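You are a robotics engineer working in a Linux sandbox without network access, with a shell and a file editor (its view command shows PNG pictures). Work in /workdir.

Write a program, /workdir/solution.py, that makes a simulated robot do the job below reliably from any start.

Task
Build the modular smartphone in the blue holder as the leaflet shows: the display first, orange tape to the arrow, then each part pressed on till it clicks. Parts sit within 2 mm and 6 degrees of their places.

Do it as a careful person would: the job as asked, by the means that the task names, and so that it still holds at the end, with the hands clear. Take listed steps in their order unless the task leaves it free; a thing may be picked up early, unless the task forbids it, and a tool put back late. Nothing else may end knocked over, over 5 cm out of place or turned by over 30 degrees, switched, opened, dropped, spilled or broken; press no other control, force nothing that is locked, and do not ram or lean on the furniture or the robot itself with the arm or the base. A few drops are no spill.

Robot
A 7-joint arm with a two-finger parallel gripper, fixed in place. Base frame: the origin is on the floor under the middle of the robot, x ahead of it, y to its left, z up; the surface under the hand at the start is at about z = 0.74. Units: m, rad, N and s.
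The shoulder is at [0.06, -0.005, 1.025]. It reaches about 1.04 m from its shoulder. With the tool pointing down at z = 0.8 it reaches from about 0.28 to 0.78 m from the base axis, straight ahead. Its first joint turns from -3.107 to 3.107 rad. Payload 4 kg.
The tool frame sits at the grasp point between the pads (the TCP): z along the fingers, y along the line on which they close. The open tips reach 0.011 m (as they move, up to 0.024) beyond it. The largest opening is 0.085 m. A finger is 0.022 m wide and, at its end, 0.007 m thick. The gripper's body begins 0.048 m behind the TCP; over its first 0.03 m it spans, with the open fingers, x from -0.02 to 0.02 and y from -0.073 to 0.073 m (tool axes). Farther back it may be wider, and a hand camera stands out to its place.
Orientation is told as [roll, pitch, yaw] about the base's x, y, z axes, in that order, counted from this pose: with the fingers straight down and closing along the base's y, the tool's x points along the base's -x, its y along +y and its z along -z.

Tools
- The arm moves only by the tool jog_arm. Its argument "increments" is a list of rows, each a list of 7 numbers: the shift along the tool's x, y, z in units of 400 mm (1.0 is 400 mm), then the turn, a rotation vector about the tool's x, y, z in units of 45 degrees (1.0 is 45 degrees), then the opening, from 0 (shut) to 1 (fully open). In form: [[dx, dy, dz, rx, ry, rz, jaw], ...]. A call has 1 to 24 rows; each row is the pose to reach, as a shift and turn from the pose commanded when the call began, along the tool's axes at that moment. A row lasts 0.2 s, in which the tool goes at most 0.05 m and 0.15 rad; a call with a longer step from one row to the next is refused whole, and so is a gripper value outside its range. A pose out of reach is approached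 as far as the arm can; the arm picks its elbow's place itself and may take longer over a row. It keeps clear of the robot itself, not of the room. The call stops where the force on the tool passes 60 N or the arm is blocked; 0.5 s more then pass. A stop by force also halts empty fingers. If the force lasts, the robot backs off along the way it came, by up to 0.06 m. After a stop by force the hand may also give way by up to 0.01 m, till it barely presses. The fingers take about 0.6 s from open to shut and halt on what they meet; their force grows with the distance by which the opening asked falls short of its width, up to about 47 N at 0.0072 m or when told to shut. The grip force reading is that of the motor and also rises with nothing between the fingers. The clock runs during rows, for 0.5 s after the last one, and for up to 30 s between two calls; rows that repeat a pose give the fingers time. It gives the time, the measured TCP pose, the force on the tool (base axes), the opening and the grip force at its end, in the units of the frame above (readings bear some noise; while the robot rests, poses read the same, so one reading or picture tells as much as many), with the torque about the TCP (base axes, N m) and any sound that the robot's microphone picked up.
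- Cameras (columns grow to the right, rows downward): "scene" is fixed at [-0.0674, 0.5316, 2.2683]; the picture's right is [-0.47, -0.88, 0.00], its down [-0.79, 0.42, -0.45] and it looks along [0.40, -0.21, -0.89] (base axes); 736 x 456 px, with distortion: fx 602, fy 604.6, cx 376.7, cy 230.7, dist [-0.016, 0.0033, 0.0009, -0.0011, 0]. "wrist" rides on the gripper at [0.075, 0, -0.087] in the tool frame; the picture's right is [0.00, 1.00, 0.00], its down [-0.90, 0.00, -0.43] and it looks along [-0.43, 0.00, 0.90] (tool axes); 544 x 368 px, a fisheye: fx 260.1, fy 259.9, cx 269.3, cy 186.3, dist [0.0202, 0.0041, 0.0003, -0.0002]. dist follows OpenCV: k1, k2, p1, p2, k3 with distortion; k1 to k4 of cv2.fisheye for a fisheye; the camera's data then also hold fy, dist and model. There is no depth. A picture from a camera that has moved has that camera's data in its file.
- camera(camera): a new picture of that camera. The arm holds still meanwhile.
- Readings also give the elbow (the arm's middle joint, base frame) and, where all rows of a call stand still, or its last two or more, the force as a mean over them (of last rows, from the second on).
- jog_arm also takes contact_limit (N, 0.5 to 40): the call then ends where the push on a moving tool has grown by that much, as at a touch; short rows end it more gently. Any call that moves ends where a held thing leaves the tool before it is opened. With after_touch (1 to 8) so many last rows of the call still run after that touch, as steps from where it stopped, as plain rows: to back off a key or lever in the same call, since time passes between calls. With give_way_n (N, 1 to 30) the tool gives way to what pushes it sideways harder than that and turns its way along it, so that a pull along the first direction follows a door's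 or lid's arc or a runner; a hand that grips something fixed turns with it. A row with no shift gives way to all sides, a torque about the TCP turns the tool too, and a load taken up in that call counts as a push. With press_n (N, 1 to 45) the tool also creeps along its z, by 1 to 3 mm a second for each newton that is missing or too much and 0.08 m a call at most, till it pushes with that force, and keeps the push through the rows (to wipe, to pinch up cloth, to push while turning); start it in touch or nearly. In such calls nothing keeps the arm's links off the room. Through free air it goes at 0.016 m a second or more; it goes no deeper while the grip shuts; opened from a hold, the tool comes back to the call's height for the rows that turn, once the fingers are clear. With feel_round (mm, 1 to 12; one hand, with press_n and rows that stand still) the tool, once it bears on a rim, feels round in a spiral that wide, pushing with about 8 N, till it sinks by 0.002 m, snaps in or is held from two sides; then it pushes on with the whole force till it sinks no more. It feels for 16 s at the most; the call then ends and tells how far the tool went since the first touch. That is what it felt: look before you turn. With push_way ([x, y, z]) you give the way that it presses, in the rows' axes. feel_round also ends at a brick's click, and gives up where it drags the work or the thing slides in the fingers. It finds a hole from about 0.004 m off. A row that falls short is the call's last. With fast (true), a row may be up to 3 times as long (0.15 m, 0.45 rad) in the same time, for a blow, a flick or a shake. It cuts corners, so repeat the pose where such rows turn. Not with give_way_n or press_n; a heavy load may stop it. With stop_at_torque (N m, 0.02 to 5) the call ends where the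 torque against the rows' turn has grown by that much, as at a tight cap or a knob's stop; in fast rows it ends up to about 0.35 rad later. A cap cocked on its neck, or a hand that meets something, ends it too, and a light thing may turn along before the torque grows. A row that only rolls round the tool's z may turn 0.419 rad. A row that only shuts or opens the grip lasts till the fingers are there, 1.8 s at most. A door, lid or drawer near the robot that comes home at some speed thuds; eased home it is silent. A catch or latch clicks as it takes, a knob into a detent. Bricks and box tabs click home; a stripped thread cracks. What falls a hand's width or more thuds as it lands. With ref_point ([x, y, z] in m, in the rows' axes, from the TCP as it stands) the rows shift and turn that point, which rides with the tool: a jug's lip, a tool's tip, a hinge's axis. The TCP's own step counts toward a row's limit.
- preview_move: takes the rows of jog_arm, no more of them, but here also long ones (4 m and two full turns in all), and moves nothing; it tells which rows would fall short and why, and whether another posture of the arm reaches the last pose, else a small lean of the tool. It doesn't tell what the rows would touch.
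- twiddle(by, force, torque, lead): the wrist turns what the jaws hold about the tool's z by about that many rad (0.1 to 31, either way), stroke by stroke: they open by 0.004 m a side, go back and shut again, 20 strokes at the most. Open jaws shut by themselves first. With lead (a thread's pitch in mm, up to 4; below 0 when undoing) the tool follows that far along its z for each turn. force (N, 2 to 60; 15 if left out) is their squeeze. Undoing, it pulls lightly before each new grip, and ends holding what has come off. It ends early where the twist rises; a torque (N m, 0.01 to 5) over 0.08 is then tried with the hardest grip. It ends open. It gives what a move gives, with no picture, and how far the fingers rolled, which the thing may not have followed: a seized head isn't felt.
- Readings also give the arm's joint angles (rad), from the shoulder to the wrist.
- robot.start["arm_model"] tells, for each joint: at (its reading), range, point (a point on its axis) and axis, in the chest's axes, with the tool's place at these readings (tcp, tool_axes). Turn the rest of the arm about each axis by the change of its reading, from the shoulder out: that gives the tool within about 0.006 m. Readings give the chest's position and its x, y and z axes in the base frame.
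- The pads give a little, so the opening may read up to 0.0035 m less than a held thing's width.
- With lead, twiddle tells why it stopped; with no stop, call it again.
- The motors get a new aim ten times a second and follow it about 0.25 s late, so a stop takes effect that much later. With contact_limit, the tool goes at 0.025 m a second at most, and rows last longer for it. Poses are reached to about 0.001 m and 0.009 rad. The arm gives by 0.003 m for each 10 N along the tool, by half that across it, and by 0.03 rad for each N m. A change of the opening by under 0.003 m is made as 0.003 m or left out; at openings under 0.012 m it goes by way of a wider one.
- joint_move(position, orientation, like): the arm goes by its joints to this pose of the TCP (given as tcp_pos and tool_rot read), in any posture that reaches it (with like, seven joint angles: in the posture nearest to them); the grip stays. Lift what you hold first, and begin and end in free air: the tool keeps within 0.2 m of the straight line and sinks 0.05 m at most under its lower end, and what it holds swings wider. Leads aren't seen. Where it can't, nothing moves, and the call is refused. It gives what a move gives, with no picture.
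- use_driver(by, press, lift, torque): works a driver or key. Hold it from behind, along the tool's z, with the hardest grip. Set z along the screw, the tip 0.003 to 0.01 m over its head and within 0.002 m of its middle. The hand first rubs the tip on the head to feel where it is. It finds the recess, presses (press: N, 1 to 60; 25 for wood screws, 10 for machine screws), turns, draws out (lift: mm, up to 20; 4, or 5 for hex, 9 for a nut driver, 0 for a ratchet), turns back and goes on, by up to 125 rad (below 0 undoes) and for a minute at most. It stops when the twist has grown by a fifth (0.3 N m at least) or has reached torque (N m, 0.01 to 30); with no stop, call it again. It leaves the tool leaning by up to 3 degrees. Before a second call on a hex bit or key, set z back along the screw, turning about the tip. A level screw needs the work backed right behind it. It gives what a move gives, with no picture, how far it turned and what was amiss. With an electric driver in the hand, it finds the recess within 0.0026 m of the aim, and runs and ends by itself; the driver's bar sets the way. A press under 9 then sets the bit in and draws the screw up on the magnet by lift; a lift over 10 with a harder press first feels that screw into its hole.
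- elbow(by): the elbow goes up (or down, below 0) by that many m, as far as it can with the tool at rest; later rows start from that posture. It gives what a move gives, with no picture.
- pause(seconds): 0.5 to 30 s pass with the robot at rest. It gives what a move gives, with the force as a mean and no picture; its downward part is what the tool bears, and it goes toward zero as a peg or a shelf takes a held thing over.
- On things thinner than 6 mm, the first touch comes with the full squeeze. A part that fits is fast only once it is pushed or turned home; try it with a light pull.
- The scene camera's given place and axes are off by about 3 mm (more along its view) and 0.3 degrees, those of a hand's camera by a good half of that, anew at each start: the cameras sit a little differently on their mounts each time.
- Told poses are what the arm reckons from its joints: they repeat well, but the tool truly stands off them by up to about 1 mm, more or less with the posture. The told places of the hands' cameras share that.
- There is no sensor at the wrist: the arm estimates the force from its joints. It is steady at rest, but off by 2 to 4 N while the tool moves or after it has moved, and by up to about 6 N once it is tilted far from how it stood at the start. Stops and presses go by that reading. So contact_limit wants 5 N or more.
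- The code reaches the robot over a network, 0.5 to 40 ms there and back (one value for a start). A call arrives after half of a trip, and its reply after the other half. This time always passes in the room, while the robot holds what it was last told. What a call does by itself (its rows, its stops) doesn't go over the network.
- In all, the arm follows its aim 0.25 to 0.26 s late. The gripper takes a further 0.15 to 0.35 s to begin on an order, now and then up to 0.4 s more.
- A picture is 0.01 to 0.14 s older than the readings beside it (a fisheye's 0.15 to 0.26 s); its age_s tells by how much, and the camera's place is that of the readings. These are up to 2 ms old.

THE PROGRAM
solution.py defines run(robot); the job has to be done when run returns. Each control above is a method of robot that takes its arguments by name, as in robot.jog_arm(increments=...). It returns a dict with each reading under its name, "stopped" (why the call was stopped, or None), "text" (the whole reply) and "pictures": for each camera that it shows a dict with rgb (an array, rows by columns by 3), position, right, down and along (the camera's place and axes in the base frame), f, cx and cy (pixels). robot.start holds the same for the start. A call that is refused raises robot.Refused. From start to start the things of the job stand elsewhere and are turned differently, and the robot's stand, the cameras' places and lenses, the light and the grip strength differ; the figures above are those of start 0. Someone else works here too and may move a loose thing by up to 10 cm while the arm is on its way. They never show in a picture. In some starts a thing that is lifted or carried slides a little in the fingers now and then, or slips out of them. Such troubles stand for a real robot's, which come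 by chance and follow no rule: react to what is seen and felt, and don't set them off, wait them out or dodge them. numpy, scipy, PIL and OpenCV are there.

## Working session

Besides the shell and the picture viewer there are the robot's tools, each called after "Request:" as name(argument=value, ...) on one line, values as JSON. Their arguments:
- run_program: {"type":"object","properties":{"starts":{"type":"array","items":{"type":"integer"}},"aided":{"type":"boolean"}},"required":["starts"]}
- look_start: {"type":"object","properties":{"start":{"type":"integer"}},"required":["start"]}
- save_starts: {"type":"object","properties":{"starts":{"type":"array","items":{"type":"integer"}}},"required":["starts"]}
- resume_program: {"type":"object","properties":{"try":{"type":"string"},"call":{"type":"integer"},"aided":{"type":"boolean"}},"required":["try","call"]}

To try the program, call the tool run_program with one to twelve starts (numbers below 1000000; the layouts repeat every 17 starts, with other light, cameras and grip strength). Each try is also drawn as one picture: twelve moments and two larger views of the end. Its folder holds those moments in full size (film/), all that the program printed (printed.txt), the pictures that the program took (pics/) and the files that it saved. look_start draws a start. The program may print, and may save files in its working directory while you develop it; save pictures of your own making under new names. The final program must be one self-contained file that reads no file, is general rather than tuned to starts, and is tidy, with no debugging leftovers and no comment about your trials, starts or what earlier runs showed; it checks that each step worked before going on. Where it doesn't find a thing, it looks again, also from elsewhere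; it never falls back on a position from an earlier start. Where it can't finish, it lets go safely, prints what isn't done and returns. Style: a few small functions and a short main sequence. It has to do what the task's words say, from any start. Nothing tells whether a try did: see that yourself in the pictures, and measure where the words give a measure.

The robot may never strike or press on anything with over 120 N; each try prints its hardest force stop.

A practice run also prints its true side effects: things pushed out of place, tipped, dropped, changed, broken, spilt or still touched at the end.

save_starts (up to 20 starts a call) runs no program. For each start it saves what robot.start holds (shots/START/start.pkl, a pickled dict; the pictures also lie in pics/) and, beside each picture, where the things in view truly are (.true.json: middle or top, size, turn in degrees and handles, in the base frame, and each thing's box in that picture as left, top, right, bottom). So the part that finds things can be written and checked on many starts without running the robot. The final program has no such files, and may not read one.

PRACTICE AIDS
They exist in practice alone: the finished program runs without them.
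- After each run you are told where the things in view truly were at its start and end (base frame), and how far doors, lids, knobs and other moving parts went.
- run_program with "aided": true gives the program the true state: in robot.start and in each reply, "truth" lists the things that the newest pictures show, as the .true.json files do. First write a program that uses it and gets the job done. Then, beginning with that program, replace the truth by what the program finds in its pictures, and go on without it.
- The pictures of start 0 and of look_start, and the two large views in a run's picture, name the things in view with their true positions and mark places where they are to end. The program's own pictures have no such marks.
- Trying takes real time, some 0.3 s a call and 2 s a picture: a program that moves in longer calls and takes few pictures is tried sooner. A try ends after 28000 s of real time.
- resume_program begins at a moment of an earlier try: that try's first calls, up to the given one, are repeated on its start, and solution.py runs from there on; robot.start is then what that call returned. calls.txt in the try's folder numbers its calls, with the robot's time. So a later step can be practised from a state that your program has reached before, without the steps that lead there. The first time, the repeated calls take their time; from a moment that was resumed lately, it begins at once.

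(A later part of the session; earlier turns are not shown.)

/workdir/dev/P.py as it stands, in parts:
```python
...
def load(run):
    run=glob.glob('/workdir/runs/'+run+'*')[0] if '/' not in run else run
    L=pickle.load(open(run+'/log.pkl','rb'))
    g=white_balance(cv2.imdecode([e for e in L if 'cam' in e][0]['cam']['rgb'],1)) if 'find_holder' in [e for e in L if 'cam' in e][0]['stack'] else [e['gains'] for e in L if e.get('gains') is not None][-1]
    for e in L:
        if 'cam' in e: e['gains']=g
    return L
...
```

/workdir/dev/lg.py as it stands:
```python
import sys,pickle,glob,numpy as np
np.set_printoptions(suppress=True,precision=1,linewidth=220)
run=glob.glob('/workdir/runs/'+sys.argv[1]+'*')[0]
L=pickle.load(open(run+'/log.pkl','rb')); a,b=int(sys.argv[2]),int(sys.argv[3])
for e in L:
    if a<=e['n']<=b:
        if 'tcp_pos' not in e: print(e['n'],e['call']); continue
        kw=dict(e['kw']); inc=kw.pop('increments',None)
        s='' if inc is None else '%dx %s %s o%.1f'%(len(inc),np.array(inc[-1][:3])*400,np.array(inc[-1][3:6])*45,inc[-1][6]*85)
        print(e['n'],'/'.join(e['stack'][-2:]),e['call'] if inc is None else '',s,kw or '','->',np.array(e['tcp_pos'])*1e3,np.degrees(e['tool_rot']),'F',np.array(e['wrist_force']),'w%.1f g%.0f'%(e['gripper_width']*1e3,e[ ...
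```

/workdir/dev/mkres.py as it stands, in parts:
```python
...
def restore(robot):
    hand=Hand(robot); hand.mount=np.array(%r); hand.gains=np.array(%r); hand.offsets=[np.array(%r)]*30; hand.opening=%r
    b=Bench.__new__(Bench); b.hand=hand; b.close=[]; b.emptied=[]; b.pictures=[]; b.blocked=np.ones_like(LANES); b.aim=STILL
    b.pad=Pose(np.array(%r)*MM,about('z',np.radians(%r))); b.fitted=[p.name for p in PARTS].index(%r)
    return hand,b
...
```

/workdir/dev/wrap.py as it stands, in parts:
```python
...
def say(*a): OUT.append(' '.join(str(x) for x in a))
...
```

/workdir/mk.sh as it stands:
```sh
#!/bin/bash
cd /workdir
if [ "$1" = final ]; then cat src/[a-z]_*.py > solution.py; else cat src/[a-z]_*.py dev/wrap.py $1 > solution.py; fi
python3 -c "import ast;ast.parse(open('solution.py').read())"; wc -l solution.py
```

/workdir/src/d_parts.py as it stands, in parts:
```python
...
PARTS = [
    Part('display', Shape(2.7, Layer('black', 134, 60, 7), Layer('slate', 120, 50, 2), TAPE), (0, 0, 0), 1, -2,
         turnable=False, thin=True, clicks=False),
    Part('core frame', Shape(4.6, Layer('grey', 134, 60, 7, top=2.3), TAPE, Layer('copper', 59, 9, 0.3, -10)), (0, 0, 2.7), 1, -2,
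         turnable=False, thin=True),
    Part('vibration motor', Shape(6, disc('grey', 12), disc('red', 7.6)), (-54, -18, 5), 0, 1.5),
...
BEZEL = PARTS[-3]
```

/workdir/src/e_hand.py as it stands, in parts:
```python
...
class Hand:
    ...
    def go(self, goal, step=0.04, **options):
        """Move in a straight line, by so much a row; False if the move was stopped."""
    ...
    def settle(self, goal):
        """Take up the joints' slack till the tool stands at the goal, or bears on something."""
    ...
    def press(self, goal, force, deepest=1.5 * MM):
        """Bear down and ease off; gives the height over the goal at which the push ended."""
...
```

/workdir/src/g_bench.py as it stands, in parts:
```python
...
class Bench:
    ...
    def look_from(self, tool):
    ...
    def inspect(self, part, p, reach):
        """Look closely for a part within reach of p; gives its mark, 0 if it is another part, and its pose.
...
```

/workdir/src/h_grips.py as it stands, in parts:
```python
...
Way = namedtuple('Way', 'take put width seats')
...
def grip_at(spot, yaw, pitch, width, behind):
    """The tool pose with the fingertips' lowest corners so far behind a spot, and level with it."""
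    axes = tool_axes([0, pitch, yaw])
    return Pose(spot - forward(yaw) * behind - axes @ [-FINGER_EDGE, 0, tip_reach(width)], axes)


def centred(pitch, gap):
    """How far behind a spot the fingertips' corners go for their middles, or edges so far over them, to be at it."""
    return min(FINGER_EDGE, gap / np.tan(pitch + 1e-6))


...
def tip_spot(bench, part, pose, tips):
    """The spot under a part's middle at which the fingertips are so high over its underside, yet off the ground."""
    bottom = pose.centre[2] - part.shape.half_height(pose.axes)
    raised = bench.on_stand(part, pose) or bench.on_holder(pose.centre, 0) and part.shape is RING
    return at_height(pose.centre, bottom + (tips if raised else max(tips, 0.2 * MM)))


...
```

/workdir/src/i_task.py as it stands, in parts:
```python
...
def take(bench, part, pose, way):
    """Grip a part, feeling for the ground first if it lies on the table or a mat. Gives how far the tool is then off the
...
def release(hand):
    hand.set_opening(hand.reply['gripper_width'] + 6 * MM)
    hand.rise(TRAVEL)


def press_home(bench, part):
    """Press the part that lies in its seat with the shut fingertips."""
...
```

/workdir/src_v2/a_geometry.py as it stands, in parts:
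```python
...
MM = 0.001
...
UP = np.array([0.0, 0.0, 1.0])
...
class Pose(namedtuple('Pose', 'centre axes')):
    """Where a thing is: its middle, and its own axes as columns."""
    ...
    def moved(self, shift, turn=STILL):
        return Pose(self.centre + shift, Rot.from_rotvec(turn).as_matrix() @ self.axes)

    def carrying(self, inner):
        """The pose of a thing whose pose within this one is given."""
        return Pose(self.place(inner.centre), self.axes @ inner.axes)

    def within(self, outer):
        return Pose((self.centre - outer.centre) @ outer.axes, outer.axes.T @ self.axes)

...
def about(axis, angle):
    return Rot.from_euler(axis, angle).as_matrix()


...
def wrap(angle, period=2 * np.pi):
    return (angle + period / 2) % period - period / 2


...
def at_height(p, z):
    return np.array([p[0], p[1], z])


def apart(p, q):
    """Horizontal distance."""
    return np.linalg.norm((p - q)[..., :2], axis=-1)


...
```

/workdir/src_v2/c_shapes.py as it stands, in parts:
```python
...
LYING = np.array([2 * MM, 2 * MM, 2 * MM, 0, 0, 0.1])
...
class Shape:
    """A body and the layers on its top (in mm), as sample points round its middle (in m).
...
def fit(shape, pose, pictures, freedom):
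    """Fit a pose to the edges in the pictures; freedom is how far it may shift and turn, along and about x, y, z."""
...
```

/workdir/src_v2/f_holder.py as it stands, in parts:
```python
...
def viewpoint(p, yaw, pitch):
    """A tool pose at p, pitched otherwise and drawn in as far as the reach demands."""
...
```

```bash
cd /workdir && export OMP_NUM_THREADS=1; ls runs/038_start51; for s in 50 51 52 53; do grep calibrate runs/038_start$s/trace.txt | tr -s ' '; sed -n '/== vibration/,/== charging port/p' runs/038_start$s/trace.txt | tr -s ' ' | cut -c1-200; done
python - <<'E'
exec(open('/workdir/dev/P.py').read())
for s in (50,51,52,53):
    L=load('038_start%d'%s); last={}
    for e in L:
        for t in e.get('truth') or []:
            if t['name'] in('vibration motor','display module','camera bezel','teal back shell'):
                k=(t['name'],tuple(t['centre']),t['yaw'],t['tilt'])
                if last.get(t['name'])!=k and t['name']!='display module': print(s,e['n'],e['part'],k)
                last[t['name']]=k
E
```

```text
calls.txt
film
film.png
log.pkl
pics
printed.txt
solution.py
trace.txt
 calibrate [584.2 194.5 755.7] y-90.0 t0 mount [ 1.4 -0.6 -0. ] [-0.15, -0.15, -0.14]
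== vibration motor #174 t=218
 inspect #174 at [481. -35. 752.] -> 0.86 [480. -33.9 755. ] y5.0 t0 err [-1. -0.9 0. ] y-89.0 (tilt 0)
 plan [480, -34, 778]@[0, 143] -> [566, 248, 787]@[0, 180] w12 
 take True e [-0.3 0.1 0.7] w 11.9 F 53
 carry True w 11.9 F 54
 press F5 -> 1.4 | [0. -0.3 1.5]0 [0.1 -0.2 1.4]3 [0.2 0.3 1.4]6 [0. 0.1 1.6]1
 #210 install/put_in/press t=258 snap [566.8 248.9 787.9] [-2.2, -1.3, 15.9]
 press F47 -> 0.5 | [0.6 0.1 1.3]12 [0.3 -0.4 0.5]15 [0.3 -0.4 0.5]15 [0.1 -0.2 0.6]0
== charging port #214 t=264
 calibrate [684.5 193.7 755.3] y-90.1 t0 mount [ 0.1 -0.7 0.8] [0.11, 0.22, -0.07]
== vibration motor #173 t=214
 inspect #173 at [600. -23. 754.] -> 0.82 [600.1 -23.2 755.3] y15.4 t0 err [-0.9 -1.2 0.3] y-74.6 (tilt 0)
 plan [600, -23, 778]@[0, 187] -> [667, 248, 786]@[0, 180] w12 
 take True e [ 1. -0.1 0.3] w 12.1 F 31
 carry True w 12.1 F 31
 press F5 -> 2.4 | [0.5 -0.1 2.5]2 [0.3 -0.3 2.5]4 [0. 0. 2.4]6 [-0.2 -0.3 2.6]0
 #216 install/put_in/press t=261 stopped in row 2: the arm was blocked (hand on something outside); the commanded pose is now the measured one [668.5 248.7 786.3] [-0.9, 1.5, 2.0]
 press F47 -> -0.3 | [-0.1 -0.3 -0.6]15 [0.7 -0.1 -0.5]16 [0.8 0. -0.6]26 [0.4 0.3 -0.3]2
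 rival_mark 0.20
 inspect #218 at [667. 248. 763.] -> 0.46 [666.5 246.7 765.7] y-23.5 t0 err [-0.5 -1.3 -0.3] y73.5 (tilt 0)
 rival_mark 0.23
 inspect #227 at [667. 247. 766.] -> 0.47 [666.4 246.7 765.9] y-17.1 t0 err [-0.6 -1.3 -0.1] y79.9 (tilt 0)
 press F6 -> 1.4 | [0.6 0.6 1.7]3 [0. 0.4 1.6]6 [0. 0.4 1.4]8 [-0.4 0.1 1.8]0
 #254 install/press_home/press t=310 snap [668.4 248.5 791. ] [2.2, 1.9, 8.5]
 press F50 -> 0.5 | [1. 0.1 1.5]6 [1.2 0.1 0.5]8 [1.1 0.1 0.5]8 [-0.3 0.1 0.6]0
== charging port #257 t=314
 calibrate [586. 144.8 755.5] y-90.1 t0 mount [0.2 0.8 0.2] [0.19, 0.23, 0.07]
== vibration motor #194 t=234
 inspect #194 at [472. -95. 762.] -> 0.88 [473.2 -96.9 755.1] y-26.2 t0 err [1.2 1.1 0.1] y55.8 (tilt 0)
 plan [473, -97, 778]@[0, 187] -> [568, 199, 787]@[0, 180] w12 
 take True e [ 0.3 -0.2 -0. ] w 11.9 F 36
 carry True w 11.9 F 35
 press F5 -> 2.0 | [0.2 -0.2 2.1]0 [0.5 -0. 2. ]3 [-0.2 -0.1 2. ]4 [-0.7 -0. 2.9]-1
 #234 install/put_in/press t=279 stopped in row 2: the force on the tool passed its limit at 60 N (the readings are from after the stop); the commanded pose is now the measured one [568. 198.3 786.5] 
 press F47 -> -0.0 | [0.4 0.2 1.7]12 [0.3 0.2 1.6]19 [0.6 -0.1 0.8]22 [0.5 -0. -0. ]2
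 rival_mark 0.22
 inspect #236 at [568. 199. 764.] -> 0.51 [568.5 198.9 765.9] y40.2 t0 err [ 0.5 -0.1 -0.1] y-51.8 (tilt 0)
 press F6 -> 1.6 | [0.4 0.8 1.5]1 [0. 0.2 1.7]3 [-0.3 0.1 1.6]6 [-0.3 -0. 1.8]0
 #266 install/press_home/press t=320 snap [568.1 198. 790.9] [0.1, -3.0, 30.6]
 press F50 -> 0.1 | [0.5 -0.1 1. ]26 [0.8 -0.3 0.1]30 [0.8 -0.3 0.1]30 [-0.6 -0. 0.3]2
== charging port #269 t=323
 calibrate [684.7 44.8 755.8] y-90.0 t0 mount [-0.2 -0.8 2.1] [0.05, 0.1, -0.08]
== vibration motor #179 t=229
 inspect #179 at [ 526. -213. 750.] -> 0.83 [ 526. -210. 755.4] y175.2 t0 err [-0. 0. 0.4] y85.2 (tilt 0)
 plan [526, -210, 778]@[0, 188] -> [667, 99, 787]@[0, 180] w12 
 take True e [ 0.3 -0.5 0.2] w 12.0 F 35
 carry True w 12.0 F 35
 press F5 -> 1.9 | [-0.3 0.3 2. ]3 [0. -0.1 2. ]4 [0.2 -0.2 1.9]8 [-0.3 0. 2. ]1
 #229 install/put_in/press t=282 pop [667.5 99.4 786.1] [-2.5, 0.5, 51.7]
 #230 install/put_in/press t=284 snap [667.2 99.2 786.4] [1.4, 0.0, 1.4]
 press F47 -> -0.9 | [0.1 0.2 -0.9]21 [0.4 0. -0.9]42 [0.2 0.2 -0.9]51 [-0.1 0. -0.6]1
 rival_mark 0.23
 inspect #232 at [667. 99. 764.] -> 0.59 [666.6 98.5 766. ] y148.7 t0 err [-0.4 -0.5 -0. ] y66.7 (tilt 0)
 press F6 -> 1.2 | [0.4 0.2 1.6]2 [0.2 -0. 1.5]5 [-0.1 0.2 1.2]7 [-1. 0.2 1.4]0
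 #255 install/press_home/press t=320 snap [667.8 98.7 791.2] [2.4, 0.2, 9.6]
 press F50 -> 0.2 | [1.3 -0.2 1.3]5 [0.7 -0.5 0.2]9 [0.6 -0.5 0.2]9 [-0.2 -0.1 0.5]1
== charging port #258 t=324
50 1 None ('vibration motor', (0.481, -0.033, 0.755), -86.0, 0)
50 1 None ('teal back shell', (0.655, 0.447, 0.755), -90.0, 0)
50 10 None ('camera bezel', (0.654, 0.004, 0.754), -86.0, 0)
50 196 vibration motor ('vibration motor', (0.481, -0.033, 0.755), -87.0, 0)
50 197 vibration motor ('vibration motor', (0.481, -0.034, 0.777), -87.0, 0)
50 198 vibration motor ('vibration motor', (0.569, 0.249, 0.777), -50.0, 0)
50 199 vibration motor ('vibration motor', (0.567, 0.249, 0.773), -49.0, 0)
50 200 vibration motor ('vibration motor', (0.567, 0.249, 0.772), -49.0, 0)
50 201 vibration motor ('vibration motor', (0.567, 0.249, 0.77), -49.0, 0)
50 202 vibration motor ('vibration motor', (0.568, 0.249, 0.768), -49.0, 0)
50 203 vibration motor ('vibration motor', (0.566, 0.249, 0.768), -49.0, 0)
50 204 vibration motor ('vibration motor', (0.567, 0.249, 0.766), -49.0, 0)
50 205 vibration motor ('vibration motor', (0.567, 0.249, 0.765), -49.0, 0)
50 207 vibration motor ('vibration motor', (0.567, 0.249, 0.766), -49.0, 0)
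50 208 vibration motor ('vibration motor', (0.568, 0.249, 0.765), -49.0, 0)
50 210 vibration motor ('vibration motor', (0.567, 0.249, 0.764), -49.0, 0)
50 780 back shell ('teal back shell', (0.656, 0.447, 0.755), -90.0, 1)
50 781 back shell ('teal back shell', (0.655, 0.447, 0.78), -90.0, 1)
50 782 back shell ('teal back shell', (0.585, 0.195, 0.779), -90.0, 1)
50 783 back shell ('teal back shell', (0.585, 0.195, 0.774), -90.0, 1)
50 784 back shell ('teal back shell', (0.585, 0.195, 0.773), -90.0, 1)
50 785 back shell ('teal back shell', (0.585, 0.195, 0.771), -90.0, 1)
50 786 back shell ('teal back shell', (0.585, 0.195, 0.77), -90.0, 1)
50 787 back shell ('teal back shell', (0.585, 0.195, 0.769), -90.0, 1)
50 788 back shell ('vibration motor', (0.567, 0.249, 0.764), -49.0, 1)
50 788 back shell ('teal back shell', (0.585, 0.195, 0.768), -90.0, 1)
50 790 back shell ('vibration motor', (0.567, 0.249, 0.764), -49.0, 0)
50 790 back shell ('teal back shell', (0.585, 0.195, 0.768), -90.0, 0)
50 791 back shell ('teal back shell', (0.585, 0.195, 0.768), -90.0, 1)
50 792 back shell ('teal back shell', (0.585, 0.195, 0.768), -90.0, 0)
50 794 back shell ('teal back shell', (0.585, 0.195, 0.767), -90.0, 0)
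50 795 back shell ('teal back shell', (0.585, 0.194, 0.767), -90.0, 0)
50 796 back shell ('teal back shell', (0.585, 0.195, 0.767), -90.0, 0)
50 797 back shell ('teal back shell', (0.586, 0.195, 0.767), -90.0, 0)
50 798 back shell ('teal back shell', (0.585, 0.195, 0.766), -90.0, 0)
50 822 camera bezel ('camera bezel', (0.653, 0.004, 0.782), -86.0, 0)
50 823 camera bezel ('camera bezel', (0.594, 0.139, 0.783), -90.0, 0)
50 824 camera bezel ('camera bezel', (0.593, 0.14, 0.78), -90.0, 1)
50 825 camera bezel ('camera bezel', (0.595, 0.139, 0.78), -90.0, 0)
50 826 camera bezel ('camera bezel', (0.595, 0.14, 0.78), -90.0, 0)
50 827 camera bezel ('camera bezel', (0.594, 0.14, 0.781), -90.0, 0)
50 828 camera bezel ('camera bezel', (0.594, 0.139, 0.78), -90.0, 0)
50 829 camera bezel ('camera bezel', (0.594, 0.139, 0.778), -90.0, 0)
50 830 camera bezel ('camera bezel', (0.594, 0.14, 0.777), -90.0, 0)
50 831 camera bezel ('camera bezel', (0.594, 0.139, 0.775), -90.0, 0)
50 832 camera bezel ('camera bezel', (0.594, 0.14, 0.774), -90.0, 0)
50 851 camera bezel ('camera bezel', (0.595, 0.14, 0.774), -90.0, 0)
50 855 camera bezel ('camera bezel', (0.595, 0.14, 0.774), -90.0, 1)
50 858 camera bezel ('camera bezel', (0.594, 0.14, 0.773), -90.0, 0)
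50 1037 first lens ring ('camera bezel', (0.595, 0.14, 0.773), -90.0, 1)
50 1042 first lens ring ('camera bezel', (0.594, 0.14, 0.773), -90.0, 1)
50 1046 first lens ring ('camera bezel', (0.594, 0.14, 0.773), -90.0, 0)
50 1109 first lens ring ('camera bezel', (0.594, 0.14, 0.773), -90.0, 1)
50 1118 first lens ring ('camera bezel', (0.594, 0.14, 0.773), -90.0, 0)
50 1176 first lens ring ('camera bezel', (0.594, 0.14, 0.773), -90.0, 1)
50 1180 first lens ring ('camera bezel', (0.595, 0.14, 0.773), -90.0, 1)
50 1188 first lens ring ('camera bezel', (0.595, 0.14, 0.773), -90.0, 0)
50 1243 first lens ring ('camera bezel', (0.595, 0.14, 0.773), -90.0, 1)
50 1253 first lens ring ('camera bezel', (0.595, 0.14, 0.773), -90.0, 0)
50 1308 first lens ring ('camera bezel', (0.595, 0.14, 0.773), -90.0, 1)
50 1318 first lens ring ('camera bezel', (0.595, 0.14, 0.773), -90.0, 0)
50 1338 first lens ring ('camera bezel', (0.594, 0.14, 0.773), -90.0, 0)
50 1384 first lens ring ('camera bezel', (0.594, 0.14, 0.773), -90.0, 1)
50 1395 first lens ring ('camera bezel', (0.594, 0.14, 0.773), -90.0, 0)
50 1598 first lens ring ('camera bezel', (0.594, 0.14, 0.773), -90.0, 1)
50 1609 first lens ring ('camera bezel', (0.594, 0.14, 0.773), -90.0, 0)
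50 1634 first lens ring ('camera bezel', (0.595, 0.14, 0.773), -90.0, 0)
50 1637 first lens ring ('teal back shell', (0.585, 0.195, 0.766), -89.0, 0)
50 1638 first lens ring ('teal back shell', (0.585, 0.195, 0.766), -90.0, 0)
50 1816 first lens ring ('camera bezel', (0.595, 0.14, 0.773), -90.0, 1)
50 1826 first lens ring ('teal back shell', (0.585, 0.195, 0.766), -89.0, 0)
50 1826 first lens ring ('camera bezel', (0.595, 0.14, 0.773), -90.0, 0)
50 1827 first lens ring ('teal back shell', (0.585, 0.195, 0.766), -90.0, 0)
50 1856 first lens ring ('camera bezel', (0.594, 0.14, 0.773), -90.0, 0)
50 1859 first lens ring ('camera bezel', (0.595, 0.14, 0.773), -90.0, 0)
50 1880 first lens ring ('camera bezel', (0.594, 0.14, 0.773), -90.0, 0)
50 1881 first lens ring ('camera bezel', (0.595, 0.14, 0.773), -90.0, 0)
50 1888 first lens ring ('camera bezel', (0.595, 0.14, 0.773), -90.0, 1)
50 1898 first lens ring ('camera bezel', (0.595, 0.14, 0.773), -90.0, 0)
50 1919 first lens ring ('camera bezel', (0.594, 0.14, 0.773), -90.0, 0)
50 1965 first lens ring ('camera bezel', (0.594, 0.14, 0.773), -90.0, 1)
50 1976 first lens ring ('camera bezel', (0.594, 0.14, 0.773), -90.0, 0)
50 2040 first lens ring ('camera bezel', (0.594, 0.14, 0.773), -90.0, 1)
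50 2051 first lens ring ('camera bezel', (0.594, 0.14, 0.773), -90.0, 0)
50 2113 first lens ring ('camera bezel', (0.595, 0.14, 0.773), -90.0, 1)
50 2122 first lens ring ('camera bezel', (0.595, 0.14, 0.773), -90.0, 0)
50 2136 first lens ring ('camera bezel', (0.594, 0.14, 0.773), -90.0, 0)
51 1 None ('vibration motor', (0.601, -0.022, 0.755), -90.0, 0)
51 1 None ('teal back shell', (0.726, 0.437, 0.755), -88.0, 0)
51 10 None ('camera bezel', (0.776, 0.005, 0.754), -90.0, 0)
51 198 vibration motor ('vibration motor', (0.601, -0.023, 0.755), -90.0, 0)
51 199 vibration motor ('vibration motor', (0.6, -0.023, 0.776), -90.0, 0)
51 200 vibration motor ('vibration motor', (0.667, 0.249, 0.777), -97.0, 1)
51 201 vibration motor ('vibration motor', (0.667, 0.249, 0.77), -97.0, 1)
51 202 vibration motor ('vibration motor', (0.667, 0.249, 0.769), -97.0, 1)
51 203 vibration motor ('vibration motor', (0.667, 0.249, 0.767), -97.0, 1)
51 204 vibration motor ('vibration motor', (0.667, 0.249, 0.766), -97.0, 1)
51 205 vibration motor ('vibration motor', (0.667, 0.249, 0.765), -97.0, 1)
51 207 vibration motor ('vibration motor', (0.667, 0.249, 0.765), -97.0, 0)
51 208 vibration motor ('vibration motor', (0.666, 0.249, 0.766), -97.0, 0)
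51 209 vibration motor ('vibration motor', (0.668, 0.249, 0.765), -97.0, 0)
51 210 vibration motor ('vibration motor', (0.667, 0.248, 0.765), -97.0, 2)
51 211 vibration motor ('vibration motor', (0.667, 0.249, 0.765), -97.0, 1)
51 213 vibration motor ('vibration motor', (0.667, 0.248, 0.765), -97.0, 0)
51 214 vibration motor ('vibration motor', (0.668, 0.249, 0.765), -97.0, 0)
51 216 vibration motor ('vibration motor', (0.667, 0.249, 0.766), -97.0, 0)
51 217 vibration motor ('vibration motor', (0.667, 0.248, 0.766), -97.0, 0)
51 249 vibration motor ('vibration motor', (0.667, 0.248, 0.765), -97.0, 0)
51 251 vibration motor ('vibration motor', (0.667, 0.249, 0.765), -97.0, 0)
51 252 vibration motor ('vibration motor', (0.667, 0.249, 0.766), -96.0, 0)
51 253 vibration motor ('vibration motor', (0.667, 0.249, 0.765), -96.0, 0)
51 254 vibration motor ('vibration motor', (0.667, 0.249, 0.764), -96.0, 0)
51 344 speaker ('vibration motor', (0.667, 0.249, 0.765), -96.0, 0)
51 345 speaker ('vibration motor', (0.667, 0.249, 0.764), -96.0, 0)
51 614 earpiece ('vibration motor', (0.667, 0.249, 0.765), -96.0, 0)
51 615 earpiece ('vibration motor', (0.667, 0.249, 0.764), -96.0, 0)
51 838 back shell ('teal back shell', (0.727, 0.438, 0.755), -88.0, 1)
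51 839 back shell ('teal back shell', (0.726, 0.438, 0.778), -88.0, 0)
51 840 back shell ('teal back shell', (0.685, 0.195, 0.78), -90.0, 1)
51 841 back shell ('teal back shell', (0.685, 0.195, 0.774), -90.0, 1)
51 842 back shell ('teal back shell', (0.685, 0.195, 0.772), -90.0, 1)
51 843 back shell ('teal back shell', (0.685, 0.195, 0.771), -90.0, 1)
51 844 back shell ('teal back shell', (0.685, 0.195, 0.768), -90.0, 1)
51 845 back shell ('teal back shell', (0.686, 0.195, 0.768), -90.0, 0)
51 849 back shell ('teal back shell', (0.686, 0.195, 0.767), -90.0, 0)
51 851 back shell ('teal back shell', (0.686, 0.194, 0.767), -90.0, 0)
51 853 back shell ('teal back shell', (0.685, 0.195, 0.766), -90.0, 0)
51 882 camera bezel ('camera bezel', (0.775, 0.005, 0.782), -90.0, 0)
51 883 camera bezel ('camera bezel', (0.694, 0.139, 0.782), -90.0, 1)
51 884 camera bezel ('camera bezel', (0.694, 0.139, 0.78), -90.0, 0)
51 885 camera bezel ('camera bezel', (0.695, 0.139, 0.779), -90.0, 0)
51 886 camera bezel ('camera bezel', (0.694, 0.14, 0.78), -90.0, 0)
51 887 camera bezel ('camera bezel', (0.695, 0.139, 0.78), -90.0, 0)
51 888 camera bezel ('camera bezel', (0.693, 0.139, 0.78), -90.0, 0)
51 889 camera bezel ('camera bezel', (0.695, 0.139, 0.78), -90.0, 0)
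51 890 camera bezel ('camera bezel', (0.694, 0.139, 0.78), -90.0, 0)
51 891 camera bezel ('camera bezel', (0.694, 0.14, 0.78), -90.0, 0)
51 892 camera bezel ('camera bezel', (0.695, 0.139, 0.778), -90.0, 0)
51 893 camera bezel ('camera bezel', (0.694, 0.139, 0.776), -90.0, 0)
51 894 camera bezel ('camera bezel', (0.694, 0.139, 0.775), -90.0, 0)
51 895 camera bezel ('camera bezel', (0.694, 0.14, 0.774), -90.0, 0)
51 912 camera bezel ('camera bezel', (0.695, 0.14, 0.774), -90.0, 0)
51 916 camera bezel ('camera bezel', (0.694, 0.14, 0.773), -90.0, 0)
51 991 first lens ring ('camera bezel', (0.694, 0.14, 0.773), -90.0, 1)
51 999 first lens ring ('camera bezel', (0.694, 0.14, 0.773), -90.0, 0)
51 1045 first lens ring ('camera bezel', (0.694, 0.14, 0.773), -90.0, 1)
51 1053 first lens ring ('camera bezel', (0.694, 0.14, 0.773), -90.0, 0)
51 1060 first lens ring ('camera bezel', (0.694, 0.139, 0.773), -90.0, 0)
51 1069 first lens ring ('camera bezel', (0.694, 0.14, 0.773), -90.0, 0)
51 1070 first lens ring ('camera bezel', (0.694, 0.139, 0.773), -90.0, 0)
51 1073 first lens ring ('camera bezel', (0.694, 0.14, 0.773), -90.0, 0)
51 1091 first lens ring ('camera bezel', (0.694, 0.139, 0.773), -90.0, 0)
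< truncated lines 219-235 >
...4, 0.14, 0.773), -90.0, 1)
51 1337 first lens ring ('camera bezel', (0.694, 0.14, 0.773), -90.0, 0)
51 1391 first lens ring ('camera bezel', (0.694, 0.14, 0.773), -90.0, 1)
51 1398 first lens ring ('camera bezel', (0.694, 0.14, 0.773), -90.0, 0)
51 1480 first lens ring ('camera bezel', (0.694, 0.14, 0.773), -90.0, 1)
51 1487 first lens ring ('camera bezel', (0.694, 0.14, 0.773), -90.0, 0)
51 1501 first lens ring ('camera bezel', (0.694, 0.139, 0.773), -90.0, 0)
51 1502 first lens ring ('camera bezel', (0.694, 0.14, 0.773), -90.0, 0)
51 1509 first lens ring ('camera bezel', (0.694, 0.139, 0.773), -90.0, 0)
51 1511 first lens ring ('camera bezel', (0.694, 0.14, 0.773), -90.0, 0)
51 1535 first lens ring ('camera bezel', (0.694, 0.139, 0.773), -90.0, 0)
51 1538 first lens ring ('camera bezel', (0.694, 0.14, 0.773), -90.0, 0)
51 1540 first lens ring ('camera bezel', (0.694, 0.139, 0.773), -90.0, 0)
51 1542 first lens ring ('camera bezel', (0.694, 0.139, 0.773), -90.0, 1)
51 1549 first lens ring ('camera bezel', (0.694, 0.14, 0.773), -90.0, 0)
51 1608 first lens ring ('camera bezel', (0.694, 0.14, 0.773), -90.0, 1)
51 1616 first lens ring ('camera bezel', (0.694, 0.14, 0.773), -90.0, 0)
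51 1668 first lens ring ('camera bezel', (0.694, 0.14, 0.773), -90.0, 1)
51 1675 first lens ring ('camera bezel', (0.694, 0.14, 0.773), -90.0, 0)
51 1725 first lens ring ('camera bezel', (0.694, 0.14, 0.773), -90.0, 1)
51 1732 first lens ring ('camera bezel', (0.694, 0.14, 0.773), -90.0, 0)
51 1789 first lens ring ('camera bezel', (0.694, 0.14, 0.773), -90.0, 1)
51 1796 first lens ring ('camera bezel', (0.694, 0.14, 0.773), -90.0, 0)
51 1847 first lens ring ('camera bezel', (0.694, 0.14, 0.773), -90.0, 1)
51 1855 first lens ring ('camera bezel', (0.694, 0.14, 0.773), -90.0, 0)
52 1 None ('vibration motor', (0.472, -0.098, 0.755), -82.0, 0)
52 1 None ('teal back shell', (0.658, 0.384, 0.755), -89.0, 0)
52 218 vibration motor ('vibration motor', (0.472, -0.097, 0.777), -82.0, 0)
52 219 vibration motor ('vibration motor', (0.566, 0.199, 0.775), -89.0, 0)
52 220 vibration motor ('vibration motor', (0.567, 0.198, 0.772), -89.0, 0)
52 221 vibration motor ('vibration motor', (0.567, 0.198, 0.771), -89.0, 0)
52 222 vibration motor ('vibration motor', (0.567, 0.198, 0.769), -89.0, 0)
52 223 vibration motor ('vibration motor', (0.567, 0.198, 0.767), -89.0, 0)
52 224 vibration motor ('vibration motor', (0.567, 0.198, 0.766), -89.0, 0)
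52 226 vibration motor ('vibration motor', (0.568, 0.199, 0.765), -89.0, 0)
52 227 vibration motor ('vibration motor', (0.567, 0.199, 0.765), -89.0, 0)
52 228 vibration motor ('vibration motor', (0.566, 0.199, 0.766), -89.0, 0)
52 229 vibration motor ('vibration motor', (0.568, 0.199, 0.765), -89.0, 0)
52 234 vibration motor ('vibration motor', (0.568, 0.199, 0.766), -88.0, 1)
52 235 vibration motor ('vibration motor', (0.568, 0.199, 0.766), -88.0, 0)
52 257 vibration motor ('vibration motor', (0.567, 0.199, 0.766), -88.0, 0)
52 258 vibration motor ('vibration motor', (0.567, 0.198, 0.765), -88.0, 0)
52 260 vibration motor ('vibration motor', (0.567, 0.198, 0.766), -88.0, 0)
52 261 vibration motor ('vibration motor', (0.567, 0.199, 0.766), -88.0, 0)
52 262 vibration motor ('vibration motor', (0.567, 0.199, 0.765), -88.0, 0)
52 264 vibration motor ('vibration motor', (0.567, 0.199, 0.765), -88.0, 1)
52 266 vibration motor ('vibration motor', (0.567, 0.199, 0.764), -88.0, 0)
52 603 earpiece ('vibration motor', (0.567, 0.199, 0.765), -88.0, 0)
52 604 earpiece ('vibration motor', (0.567, 0.199, 0.764), -88.0, 0)
52 785 back shell ('teal back shell', (0.658, 0.385, 0.756), -89.0, 0)
52 786 back shell ('teal back shell', (0.658, 0.385, 0.78), -89.0, 0)
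52 787 back shell ('teal back shell', (0.586, 0.144, 0.78), -90.0, 0)
52 788 back shell ('teal back shell', (0.585, 0.145, 0.775), -90.0, 0)
52 789 back shell ('teal back shell', (0.586, 0.144, 0.775), -90.0, 0)
52 790 back shell ('teal back shell', (0.585, 0.145, 0.774), -90.0, 0)
52 792 back shell ('teal back shell', (0.586, 0.145, 0.773), -90.0, 0)
52 793 back shell ('teal back shell', (0.585, 0.145, 0.772), -90.0, 0)
52 794 back shell ('teal back shell', (0.585, 0.145, 0.771), -90.0, 0)
52 795 back shell ('teal back shell', (0.585, 0.145, 0.769), -90.0, 0)
52 796 back shell ('teal back shell', (0.585, 0.145, 0.768), -90.0, 0)
52 800 back shell ('teal back shell', (0.586, 0.145, 0.768), -90.0, 0)
52 801 back shell ('teal back shell', (0.585, 0.145, 0.768), -90.0, 0)
52 802 back shell ('teal back shell', (0.585, 0.145, 0.767), -90.0, 0)
52 806 back shell ('teal back shell', (0.585, 0.145, 0.766), -90.0, 0)
52 1862 second lens ring ('teal back shell', (0.585, 0.145, 0.766), -89.0, 0)
52 1864 second lens ring ('teal back shell', (0.585, 0.145, 0.766), -90.0, 0)
52 1892 second lens ring ('teal back shell', (0.585, 0.145, 0.766), -89.0, 0)
52 1893 second lens ring ('teal back shell', (0.585, 0.145, 0.766), -90.0, 0)
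53 1 None ('vibration motor', (0.526, -0.21, 0.755), -90.0, 0)
53 1 None ('teal back shell', (0.747, 0.3, 0.755), -90.0, 0)
53 1 None ('camera bezel', (0.701, -0.185, 0.754), -90.0, 0)
53 206 vibration motor ('vibration motor', (0.526, -0.21, 0.777), -90.0, 0)
53 207 vibration motor ('vibration motor', (0.667, 0.099, 0.775), -98.0, 0)
53 208 vibration motor ('vibration motor', (0.667, 0.099, 0.771), -98.0, 0)
53 210 vibration motor ('vibration motor', (0.667, 0.098, 0.772), -98.0, 0)
53 211 vibration motor ('vibration motor', (0.667, 0.099, 0.77), -98.0, 0)
53 212 vibration motor ('vibration motor', (0.667, 0.099, 0.771), -98.0, 0)
53 213 vibration motor ('vibration motor', (0.667, 0.098, 0.772), -98.0, 0)
53 214 vibration motor ('vibration motor', (0.666, 0.1, 0.771), -98.0, 0)
53 215 vibration motor ('vibration motor', (0.667, 0.099, 0.771), -98.0, 0)
53 216 vibration motor ('vibration motor', (0.667, 0.099, 0.769), -98.0, 0)
53 217 vibration motor ('vibration motor', (0.667, 0.099, 0.768), -98.0, 0)
53 218 vibration motor ('vibration motor', (0.667, 0.099, 0.766), -98.0, 0)
53 220 vibration motor ('vibration motor', (0.667, 0.099, 0.765), -98.0, 0)
53 222 vibration motor ('vibration motor', (0.667, 0.099, 0.766), -98.0, 0)
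53 223 vibration motor ('vibration motor', (0.668, 0.099, 0.765), -98.0, 0)
53 224 vibration motor ('vibration motor', (0.667, 0.099, 0.765), -98.0, 1)
53 228 vibration motor ('vibration motor', (0.668, 0.099, 0.765), -98.0, 1)
53 229 vibration motor ('vibration motor', (0.667, 0.099, 0.765), -98.0, 0)
53 230 vibration motor ('vibration motor', (0.667, 0.099, 0.766), -98.0, 0)
53 250 vibration motor ('vibration motor', (0.667, 0.099, 0.765), -98.0, 0)
53 252 vibration motor ('vibration motor', (0.666, 0.099, 0.765), -99.0, 0)
53 253 vibration motor ('vibration motor', (0.666, 0.099, 0.766), -98.0, 0)
53 254 vibration motor ('vibration motor', (0.667, 0.099, 0.765), -97.0, 0)
53 255 vibration motor ('vibration motor', (0.667, 0.099, 0.764), -97.0, 0)
53 515 radio shield ('vibration motor', (0.667, 0.099, 0.765), -97.0, 0)
53 516 radio shield ('vibration motor', (0.667, 0.099, 0.764), -97.0, 0)
53 783 back shell ('teal back shell', (0.747, 0.299, 0.78), -90.0, 0)
53 784 back shell ('teal back shell', (0.685, 0.044, 0.78), -90.0, 0)
53 785 back shell ('teal back shell', (0.685, 0.045, 0.775), -90.0, 1)
53 786 back shell ('teal back shell', (0.685, 0.045, 0.774), -90.0, 0)
53 787 back shell ('teal back shell', (0.685, 0.045, 0.773), -90.0, 0)
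53 788 back shell ('teal back shell', (0.685, 0.045, 0.771), -90.0, 0)
53 789 back shell ('teal back shell', (0.685, 0.045, 0.769), -90.0, 0)
53 790 back shell ('teal back shell', (0.685, 0.045, 0.768), -90.0, 0)
53 791 back shell ('teal back shell', (0.686, 0.045, 0.768), -90.0, 0)
53 793 back shell ('teal back shell', (0.685, 0.045, 0.768), -90.0, 0)
53 795 back shell ('teal back shell', (0.686, 0.045, 0.768), -90.0, 0)
53 796 back shell ('teal back shell', (0.686, 0.045, 0.767), -90.0, 0)
53 797 back shell ('teal back shell', (0.685, 0.045, 0.767), -90.0, 0)
53 801 back shell ('teal back shell', (0.685, 0.045, 0.768), -90.0, 0)
53 830 back shell ('teal back shell', (0.685, 0.045, 0.767), -90.0, 0)
53 834 back shell ('teal back shell', (0.685, 0.045, 0.766), -90.0, 0)
53 861 camera bezel ('camera bezel', (0.701, -0.184, 0.754), -90.0, 0)
53 862 camera bezel ('camera bezel', (0.701, -0.185, 0.783), -90.0, 0)
53 863 camera bezel ('camera bezel', (0.694, -0.01, 0.784), -90.0, 0)
53 864 camera bezel ('camera bezel', (0.694, -0.011, 0.782), -90.0, 1)
53 865 camera bezel ('camera bezel', (0.694, -0.011, 0.78), -90.0, 1)
53 867 camera bezel ('camera bezel', (0.694, -0.01, 0.781), -90.0, 1)
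53 868 camera bezel ('camera bezel', (0.694, -0.011, 0.78), -90.0, 1)
53 869 camera bezel ('camera bezel', (0.693, -0.01, 0.78), -90.0, 1)
53 870 camera bezel ('camera bezel', (0.694, -0.011, 0.78), -90.0, 1)
53 871 camera bezel ('camera bezel', (0.694, -0.011, 0.779), -90.0, 1)
53 872 camera bezel ('camera bezel', (0.694, -0.011, 0.777), -90.0, 1)
53 873 camera bezel ('camera bezel', (0.694, -0.01, 0.776), -90.0, 1)
53 874 camera bezel ('camera bezel', (0.694, -0.01, 0.775), -90.0, 1)
53 875 camera bezel ('camera bezel', (0.695, -0.01, 0.775), -90.0, 1)
53 876 camera bezel ('camera bezel', (0.694, -0.011, 0.776), -90.0, 1)
53 877 camera bezel ('camera bezel', (0.694, -0.011, 0.774), -91.0, 0)
53 896 camera bezel ('camera bezel', (0.694, -0.011, 0.773), -91.0, 0)
53 898 camera bezel ('camera bezel', (0.694, -0.01, 0.773), -91.0, 0)
53 951 first lens ring ('camera bezel', (0.694, -0.011, 0.773), -91.0, 0)
53 952 first lens ring ('camera bezel', (0.694, -0.01, 0.773), -91.0, 0)
53 972 first lens ring ('camera bezel', (0.694, -0.011, 0.773), -91.0, 0)
53 975 first lens ring ('camera bezel', (0.694, -0.01, 0.773), -91.0, 0)
53 977 first lens ring ('camera bezel', (0.694, -0.011, 0.773), -91.0, 0)
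53 978 first lens ring ('camera bezel', (0.694, -0.01, 0.773), -91.0, 0)
53 979 first lens ring ('camera bezel', (0.694, -0.01, 0.773), -91.0, 1)
53 984 first lens ring ('camera bezel', (0.694, -0.01, 0.773), -90.0, 1)
53 987 first lens ring ('camera bezel', (0.694, -0.01, 0.773), -91.0, 0)
53 1000 first lens ring ('camera bezel', (0.694, -0.011, 0.773), -91.0, 0)
53 1009 first lens ring ('camera bezel', (0.694, -0.01, 0.773), -90.0, 0)
53 1013 first lens ring ('camera bezel', (0.694, -0.01, 0.773), -91.0, 0)
53 1036 first lens ring ('camera bezel', (0.694, -0.01, 0.773), -90.0, 0)
53 1038 first lens ring ('camera bezel', (0.694, -0.01, 0.773), -91.0, 0)
53 1041 first lens ring ('camera bezel', (0.694, -0.01, 0.773), -90.0, 0)
53 1042 first lens ring ('camera bezel', (0.694, -0.01, 0.773), -91.0, 0)
53 1043 first lens ring ('camera bezel', (0.694, -0.01, 0.773), -90.0, 0)
53 1044 first lens ring ('camera bezel', (0.694, -0.01, 0.773), -91.0, 1)
53 1052 first lens ring ('camera bezel', (0.694, -0.01, 0.773), -91.0, 0)
53 1103 first lens ring ('camera bezel', (0.694, -0.01, 0.773), -90.0, 0)
53 1104 first lens ring ('camera bezel', (0.694, -0.01, 0.773), -91.0, 0)
53 1106 first lens ring ('camera bezel', (0.694, -0.01, 0.773), -91.0, 1)
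53 1114 first lens ring ('camera bezel', (0.694, -0.01, 0.773), -90.0, 0)
53 1115 first lens ring ('camera bezel', (0.694, -0.01, 0.773), -91.0, 0)
53 1177 first lens ring ('camera bezel', (0.694, -0.01, 0.773), -91.0, 1)
53 1185 first lens ring ('camera bezel', (0.694, -0.01, 0.773), -91.0, 0)
53 1239 first lens ring ('camera bezel', (0.694, -0.01, 0.773), -91.0, 1)
53 1248 first lens ring ('camera bezel', (0.694, -0.01, 0.773), -91.0, 0)
53 1296 first lens ring ('camera bezel', (0.694, -0.01, 0.773), -90.0, 0)
53 1297 first lens ring ('camera bezel', (0.694, -0.01, 0.773), -90.0, 1)
53 1302 first lens ring ('camera bezel', (0.694, -0.01, 0.773), -91.0, 1)
53 1304 first lens ring ('camera bezel', (0.694, -0.01, 0.773), -90.0, 1)
53 1305 first lens ring ('camera bezel', (0.694, -0.01, 0.773), -90.0, 0)
53 1306 first lens ring ('camera bezel', (0.694, -0.01, 0.773), -91.0, 0)
53 1358 first lens ring ('camera bezel', (0.694, -0.01, 0.773), -91.0, 1)
53 1367 first lens ring ('camera bezel', (0.694, -0.01, 0.773), -91.0, 0)
53 1385 first lens ring ('camera bezel', (0.694, -0.01, 0.773), -90.0, 0)
53 1386 first lens ring ('camera bezel', (0.694, -0.01, 0.773), -91.0, 0)
53 1417 first lens ring ('camera bezel', (0.694, -0.01, 0.773), -90.0, 1)
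53 1421 first lens ring ('camera bezel', (0.694, -0.01, 0.773), -91.0, 1)
53 1424 first lens ring ('camera bezel', (0.694, -0.01, 0.773), -90.0, 1)
53 1427 first lens ring ('camera bezel', (0.694, -0.01, 0.773), -90.0, 0)
53 1450 first lens ring ('camera bezel', (0.694, -0.01, 0.773), -91.0, 0)
53 1451 first lens ring ('camera bezel', (0.694, -0.01, 0.773), -90.0, 0)
53 1452 first lens ring ('camera bezel', (0.694, -0.01, 0.773), -91.0, 0)
53 1474 first lens ring ('camera bezel', (0.694, -0.01, 0.773), -90.0, 0)
53 1481 first lens ring ('camera bezel', (0.694, -0.01, 0.773), -90.0, 1)
53 1488 first lens ring ('camera bezel', (0.694, -0.01, 0.773), -91.0, 1)
53 1489 first lens ring ('camera bezel', (0.694, -0.01, 0.773), -90.0, 1)
53 1491 first lens ring ('camera bezel', (0.694, -0.01, 0.773), -90.0, 0)
53 1520 first lens ring ('camera bezel', (0.694, -0.01, 0.773), -91.0, 0)
53 1521 first lens ring ('camera bezel', (0.694, -0.01, 0.773), -90.0, 0)
53 1523 first lens ring ('camera bezel', (0.694, -0.01, 0.773), -91.0, 0)
53 1524 first lens ring ('camera bezel', (0.694, -0.01, 0.773), -90.0, 0)
53 1550 first lens ring ('camera bezel', (0.694, -0.01, 0.773), -90.0, 1)
53 1554 first lens ring ('camera bezel', (0.694, -0.01, 0.773), -91.0, 1)
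53 1555 first lens ring ('camera bezel', (0.694, -0.01, 0.773), -90.0, 1)
53 1558 first lens ring ('camera bezel', (0.694, -0.01, 0.773), -90.0, 0)
53 1584 first lens ring ('camera bezel', (0.694, -0.01, 0.773), -91.0, 0)
53 1585 first lens ring ('camera bezel', (0.694, -0.01, 0.773), -90.0, 0)
53 1620 first lens ring ('camera bezel', (0.694, -0.01, 0.773), -90.0, 1)
53 1629 first lens ring ('camera bezel', (0.694, -0.01, 0.773), -90.0, 0)
53 1689 first lens ring ('camera bezel', (0.694, -0.01, 0.773), -90.0, 1)
53 1697 first lens ring ('camera bezel', (0.694, -0.01, 0.773), -90.0, 0)
53 1718 first lens ring ('camera bezel', (0.694, -0.01, 0.773), -91.0, 0)
53 1747 first lens ring ('camera bezel', (0.694, -0.01, 0.773), -91.0, 1)
53 1754 first lens ring ('camera bezel', (0.694, -0.01, 0.773), -91.0, 0)
53 1770 first lens ring ('camera bezel', (0.694, -0.01, 0.773), -90.0, 0)
53 1801 first lens ring ('camera bezel', (0.694, -0.01, 0.773), -90.0, 1)
53 1809 first lens ring ('camera bezel', (0.694, -0.01, 0.773), -90.0, 0)
53 1824 first lens ring ('camera bezel', (0.694, -0.01, 0.773), -91.0, 0)
53 1860 first lens ring ('camera bezel', (0.694, -0.01, 0.773), -91.0, 1)
53 1869 first lens ring ('camera bezel', (0.694, -0.01, 0.773), -91.0, 0)
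53 1884 first lens ring ('camera bezel', (0.694, -0.01, 0.773), -90.0, 0)
```

```bash
cd /workdir && export OMP_NUM_THREADS=1; sed -n '/== first lens/,$p' runs/038_start53/trace.txt | tr -s ' ' | cut -c1-170 | head -14; sed -n '/== first lens/,$p' runs/038_start51/trace.txt | tr -s ' ' | cut -c1-170 | head -14
cat > dev/e15.py <<'E'
def _run(robot):
    hand,b=restore(robot)
    b.pictures=[b.look_from(viewpoint(at_height(b.pad.centre+[-0.2,0,0],0.87),np.pi,0.3))]
    def see(part):
        seat=b.seat(part)
        m,pose=b.inspect(part,seat.centre,0.01); OUT.pop()
        T=[t for t in ST['truth'] if t['name']=='lens ring']
        t=min(T,key=lambda t:apart(np.array(t['centre']),seat.centre))
        bz=fit(Shape(4, BEZEL.shape.layers[0]),b.seat(BEZEL),b.close,LYING)
        say('SEE',t['centre'],t['yaw'],'ring',(pose.centre-seat.centre)*1e3,'bezel',(bz.centre-b.seat(BEZEL).centre)*1e3)
        return pose,np.radians(t['yaw'])
    part=PARTS[17]; pose,yaw=see(part)
    for k,d in [(18,(0,0)),(18,(0.3,0.5)),(17,(0,0.7)),(17,(0.5,1.2)),(17,(0,-0.6)),(17,(-0.6,0.6)),(17,(0.8,0)),(17,(0.3,0.3))]:
        part=PARTS[k]; seat=b.seat(part)
        g=grip_at(tip_spot(b,part,pose,part.tips*MM),np.pi,0,0.0136,centred(0,0.5*MM)); way=Way(g,g,0.0136,True)
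        off=take(b,part,pose,way)
        if off is None: release(hand); continue
        held=Pose(pose.centre,np.eye(3)).within(g.carrying(off))
        put=Pose(seat.centre+np.r_[d,0]*MM+UP*1.9*MM,about('z',-wrap(yaw+np.pi/2,np.pi/4))).carrying(g.carrying(off).within(Pose(pose.centre,np.eye(3))))
        hand.go(hand.pose.moved(UP*5*MM)); hand.go(put.moved(UP*5*MM)); hand.settle(put.moved(UP*4*MM)); hand.press(put,5,deepest=MM); release(hand)
        say('TRY',k,d); pose,yaw=see(part); press_home(b,part); pose,yaw=see(part)
        if hand.snaps: break
E
```

```text
== first lens ring #899 t=1115
 rival_mark 0.00
 inspect #899 at [ 927. -154. 745.] -> 0.40 [ 930. -153.2 742.6] y-20.2 t0 err [-0. -0.2 0.6] y35.8 (tilt 0)
 rival_mark 0.00
 inspect #910 at [566. -15. 745.] -> 0.60 [566.8 -15. 742.8] y-155.9 t0 err [-0.2 -0. 0.8] y34.1 (tilt 0)
 correct_aim [0. 0. 0.] ring [-134.9 -4.3 -33. ] true [-10.0]
 plan [567, -15, 765]@[0, 233] -> [702, -11, 798]@[0, 180] w14 
 press F5 -> -1.0 | [-0.2 -0.1 -0.7]0 [0.1 -0.1 -1. ]1 [0.2 -0.1 -1. ]4 [-0. -0.1 -1. ]0
 take True e [-0.4 0.4 -0.1] w 13.1 F 37
 carry True w 13.1 F 36
 press F5 -> 0.7 | [0.4 -0. 0.8]2 [0.5 -0. 0.7]4 [0.3 -0.2 0.7]5 [-0.5 -0. 0.8]1
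 rival_mark 0.00
 inspect #954 at [702. -11. 776.] -> 0.56 [701.3 -11. 777.5] y4.0 t0 err [-0.7 0. 0.5] y66.0 (tilt 0)
 correct_aim [0.1 0.1 0. ] ring [-0.4 -0.3 1.7] true [-62.0]
== first lens ring #919 t=1095
 rival_mark 0.00
 inspect #919 at [ 722. -132. 745.] -> 0.50 [ 722.9 -132.3 742.3] y26.7 t0 err [-1.1 -1.3 0.3] y23.7 (tilt 0)
 correct_aim [0. 0. 0.] ring [ 21.4 -270.4 -33. ] true [3.0]
 plan [723, -132, 765]@[0, 187] -> [701, 138, 798]@[0, 180] w14 
 press F5 -> -0.8 | [0.3 0.3 -0.9]5 [0.3 0.4 -0.8]6 [0.2 0.5 -0.8]8 [0.2 0.5 -0.7]3
 take True e [ 0.4 -0.5 -0.9] w 13.6 F 37
 carry True w 13.6 F 37
 press F5 -> 0.9 | [-0.5 0.1 1.1]2 [-0.3 0.2 1. ]4 [-0.2 0.3 0.9]7 [-0.2 0.4 1.1]2
 rival_mark 0.00
 inspect #963 at [701. 138. 775.] -> 0.52 [701.2 138.4 777.4] y95.3 t0 err [-0.8 -1.6 0.4] y-78.7 (tilt 0)
 correct_aim [ 0.2 -0. 0. ] ring [-0.2 0.2 2.1] true [-6.0]
 press F6 -> 1.2 | [0.4 -0.3 1.4]3 [0.4 -0.2 1.3]4 [0.3 -0.2 1.2]6 [-0.2 -0. 1.5]1
 #999 install/press_home/press t=1187 stopped in row 2: the arm was blocked; the commanded pose is now the measured one [702.8 139.2 802.6] [-2.9, 0.6, 4.9]
```

```bash
cd /workdir && export OMP_NUM_THREADS=1; python dev/mkres.py 038_start53 954 dev/e15.py && ./mk.sh dev/_res.py && python dev/lg.py 038_start53 950 957 | cut -c1-200
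```

```text
1348 solution.py
950 put_in/press  2x [-0.2 -0.   1.7] [0. 0. 0.] o5.6  -> [702.8 -10.3 800.1] [  -0.1    0.3 -179.8] F [-0.3 -1.2  4.2] w13.1 g36  
951 put_in/press  2x [-1.4 -0.1  1.7] [ 0.  -0.3  0. ] o5.6  -> [702.6 -10.5 800.1] [  -0.3    0.4 -179.8] F [ 2.4 -0.8  5.6] w13.1 g36  
952 put_in/press  5x [ 1.4  0.1 -5.4] [-0.   0.3 -0. ] o5.6  -> [701.8 -10.3 800.2] [  -0.4    0.  -179.8] F [ 2.1 -0.7  1. ] w13.1 g37  
953 put_in/release  3x [0. 0. 0.] [0. 0. 0.] o19.1  -> [701.8 -10.3 800.2] [  -0.4    0.  -179.8] F [ 2.  -0.8  0.4] w19.2 g0  
954 put_in/release  2x [  0.   -0.1 -11.8] [-0.  0.  0.] o19.1  -> [701.6 -10.5 812.2] [  -0.4    0.  -179.8] F [ 2.4  0.7 -1.3] w19.2 g0  
955 install/inspect  4x [ 0.3 84.8 -2.4] [-0.4  0.   0.2] o85.0  -> [702.4 -95.  813.7] [  0.4   0.1 179.9] F [ 2.8 -0.2  0.2] w85.1 g0  
956 install/inspect pause  {'seconds': 0.5} -> [702.6 -94.8 814. ] [  0.4   0.2 179.9] F [ 2.7 -0.3  0.2] w85.1 g0  
957 camera
```

Request:
resume_program(try="038_start53", call=954, aided=true)

```text
start 53: the program ran to its end; ended at 1418 s after 213 calls; force stops 0; side effects: none; picture: runs/039_start53/film.png
truly, at the start (base frame, m): display module middle [0.557, 0.301, 0.753], turned -90.0 degrees; core frame middle [0.652, 0.3, 0.754], turned -90.0 degrees; speaker module middle [0.527, -0.106, 0.755], turned -90.0 degrees; charging port module middle [0.526, -0.158, 0.755], turned -90.0 degrees; vibration motor middle [0.526, -0.21, 0.755], turned -90.0 degrees; module bracket middle [0.701, -0.263, 0.754], turned -90.0 degrees; logic board middle [0.556, 0.187, 0.753], turned -90.0 degrees; processor shield middle [0.526, -0.262, 0.754], turned -90.0 degrees; sim holder middle [0.581, -0.158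, 0.754], turned -90.0 degrees; wide camera middle [0.581, -0.21, 0.754], turned -90.0 degrees; zoom camera middle [0.581, -0.262, 0.754], turned -90.0 degrees; earpiece module middle [0.637, -0.106, 0.754], turned -90.0 degrees; slim battery middle [0.651, 0.186, 0.755], turned -90.0 degrees; charging coil middle [0.746, 0.186, 0.754], turned -90.0 degrees; teal back shell middle [0.747, 0.3, 0.755], turned -90.0 degrees; camera bezel middle [0.701, -0.185, 0.754], turned -90.0 degrees
truly, at the end (base frame, m): display module middle [0.685, 0.045, 0.757], turned -90.0 degrees; core frame middle [0.685, 0.045, 0.761], turned -90.0 degrees; zoom camera middle [0.686, -0.01, 0.766], turned -90.0 degrees; teal back shell middle [0.685, 0.045, 0.766], turned -90.0 degrees; camera bezel middle [0.694, -0.01, 0.773], turned -91.0 degrees; lens ring middle [0.702, -0.01, 0.776], turned -47.0 degrees; module parts board middle [0.621, -0.184, 0.748], turned -90.0 degrees; phone leaflet middle [0.928, 0.101, 0.873], turned -91.0 degrees; housing parts board middle [0.651, 0.26, 0.749], turned -90.0 degrees; spares board middle [0.66, -0.425, 0.749], turned -90.0 degrees
calls 213 snaps 1 pops 0 last None real 256 cpu 21
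```

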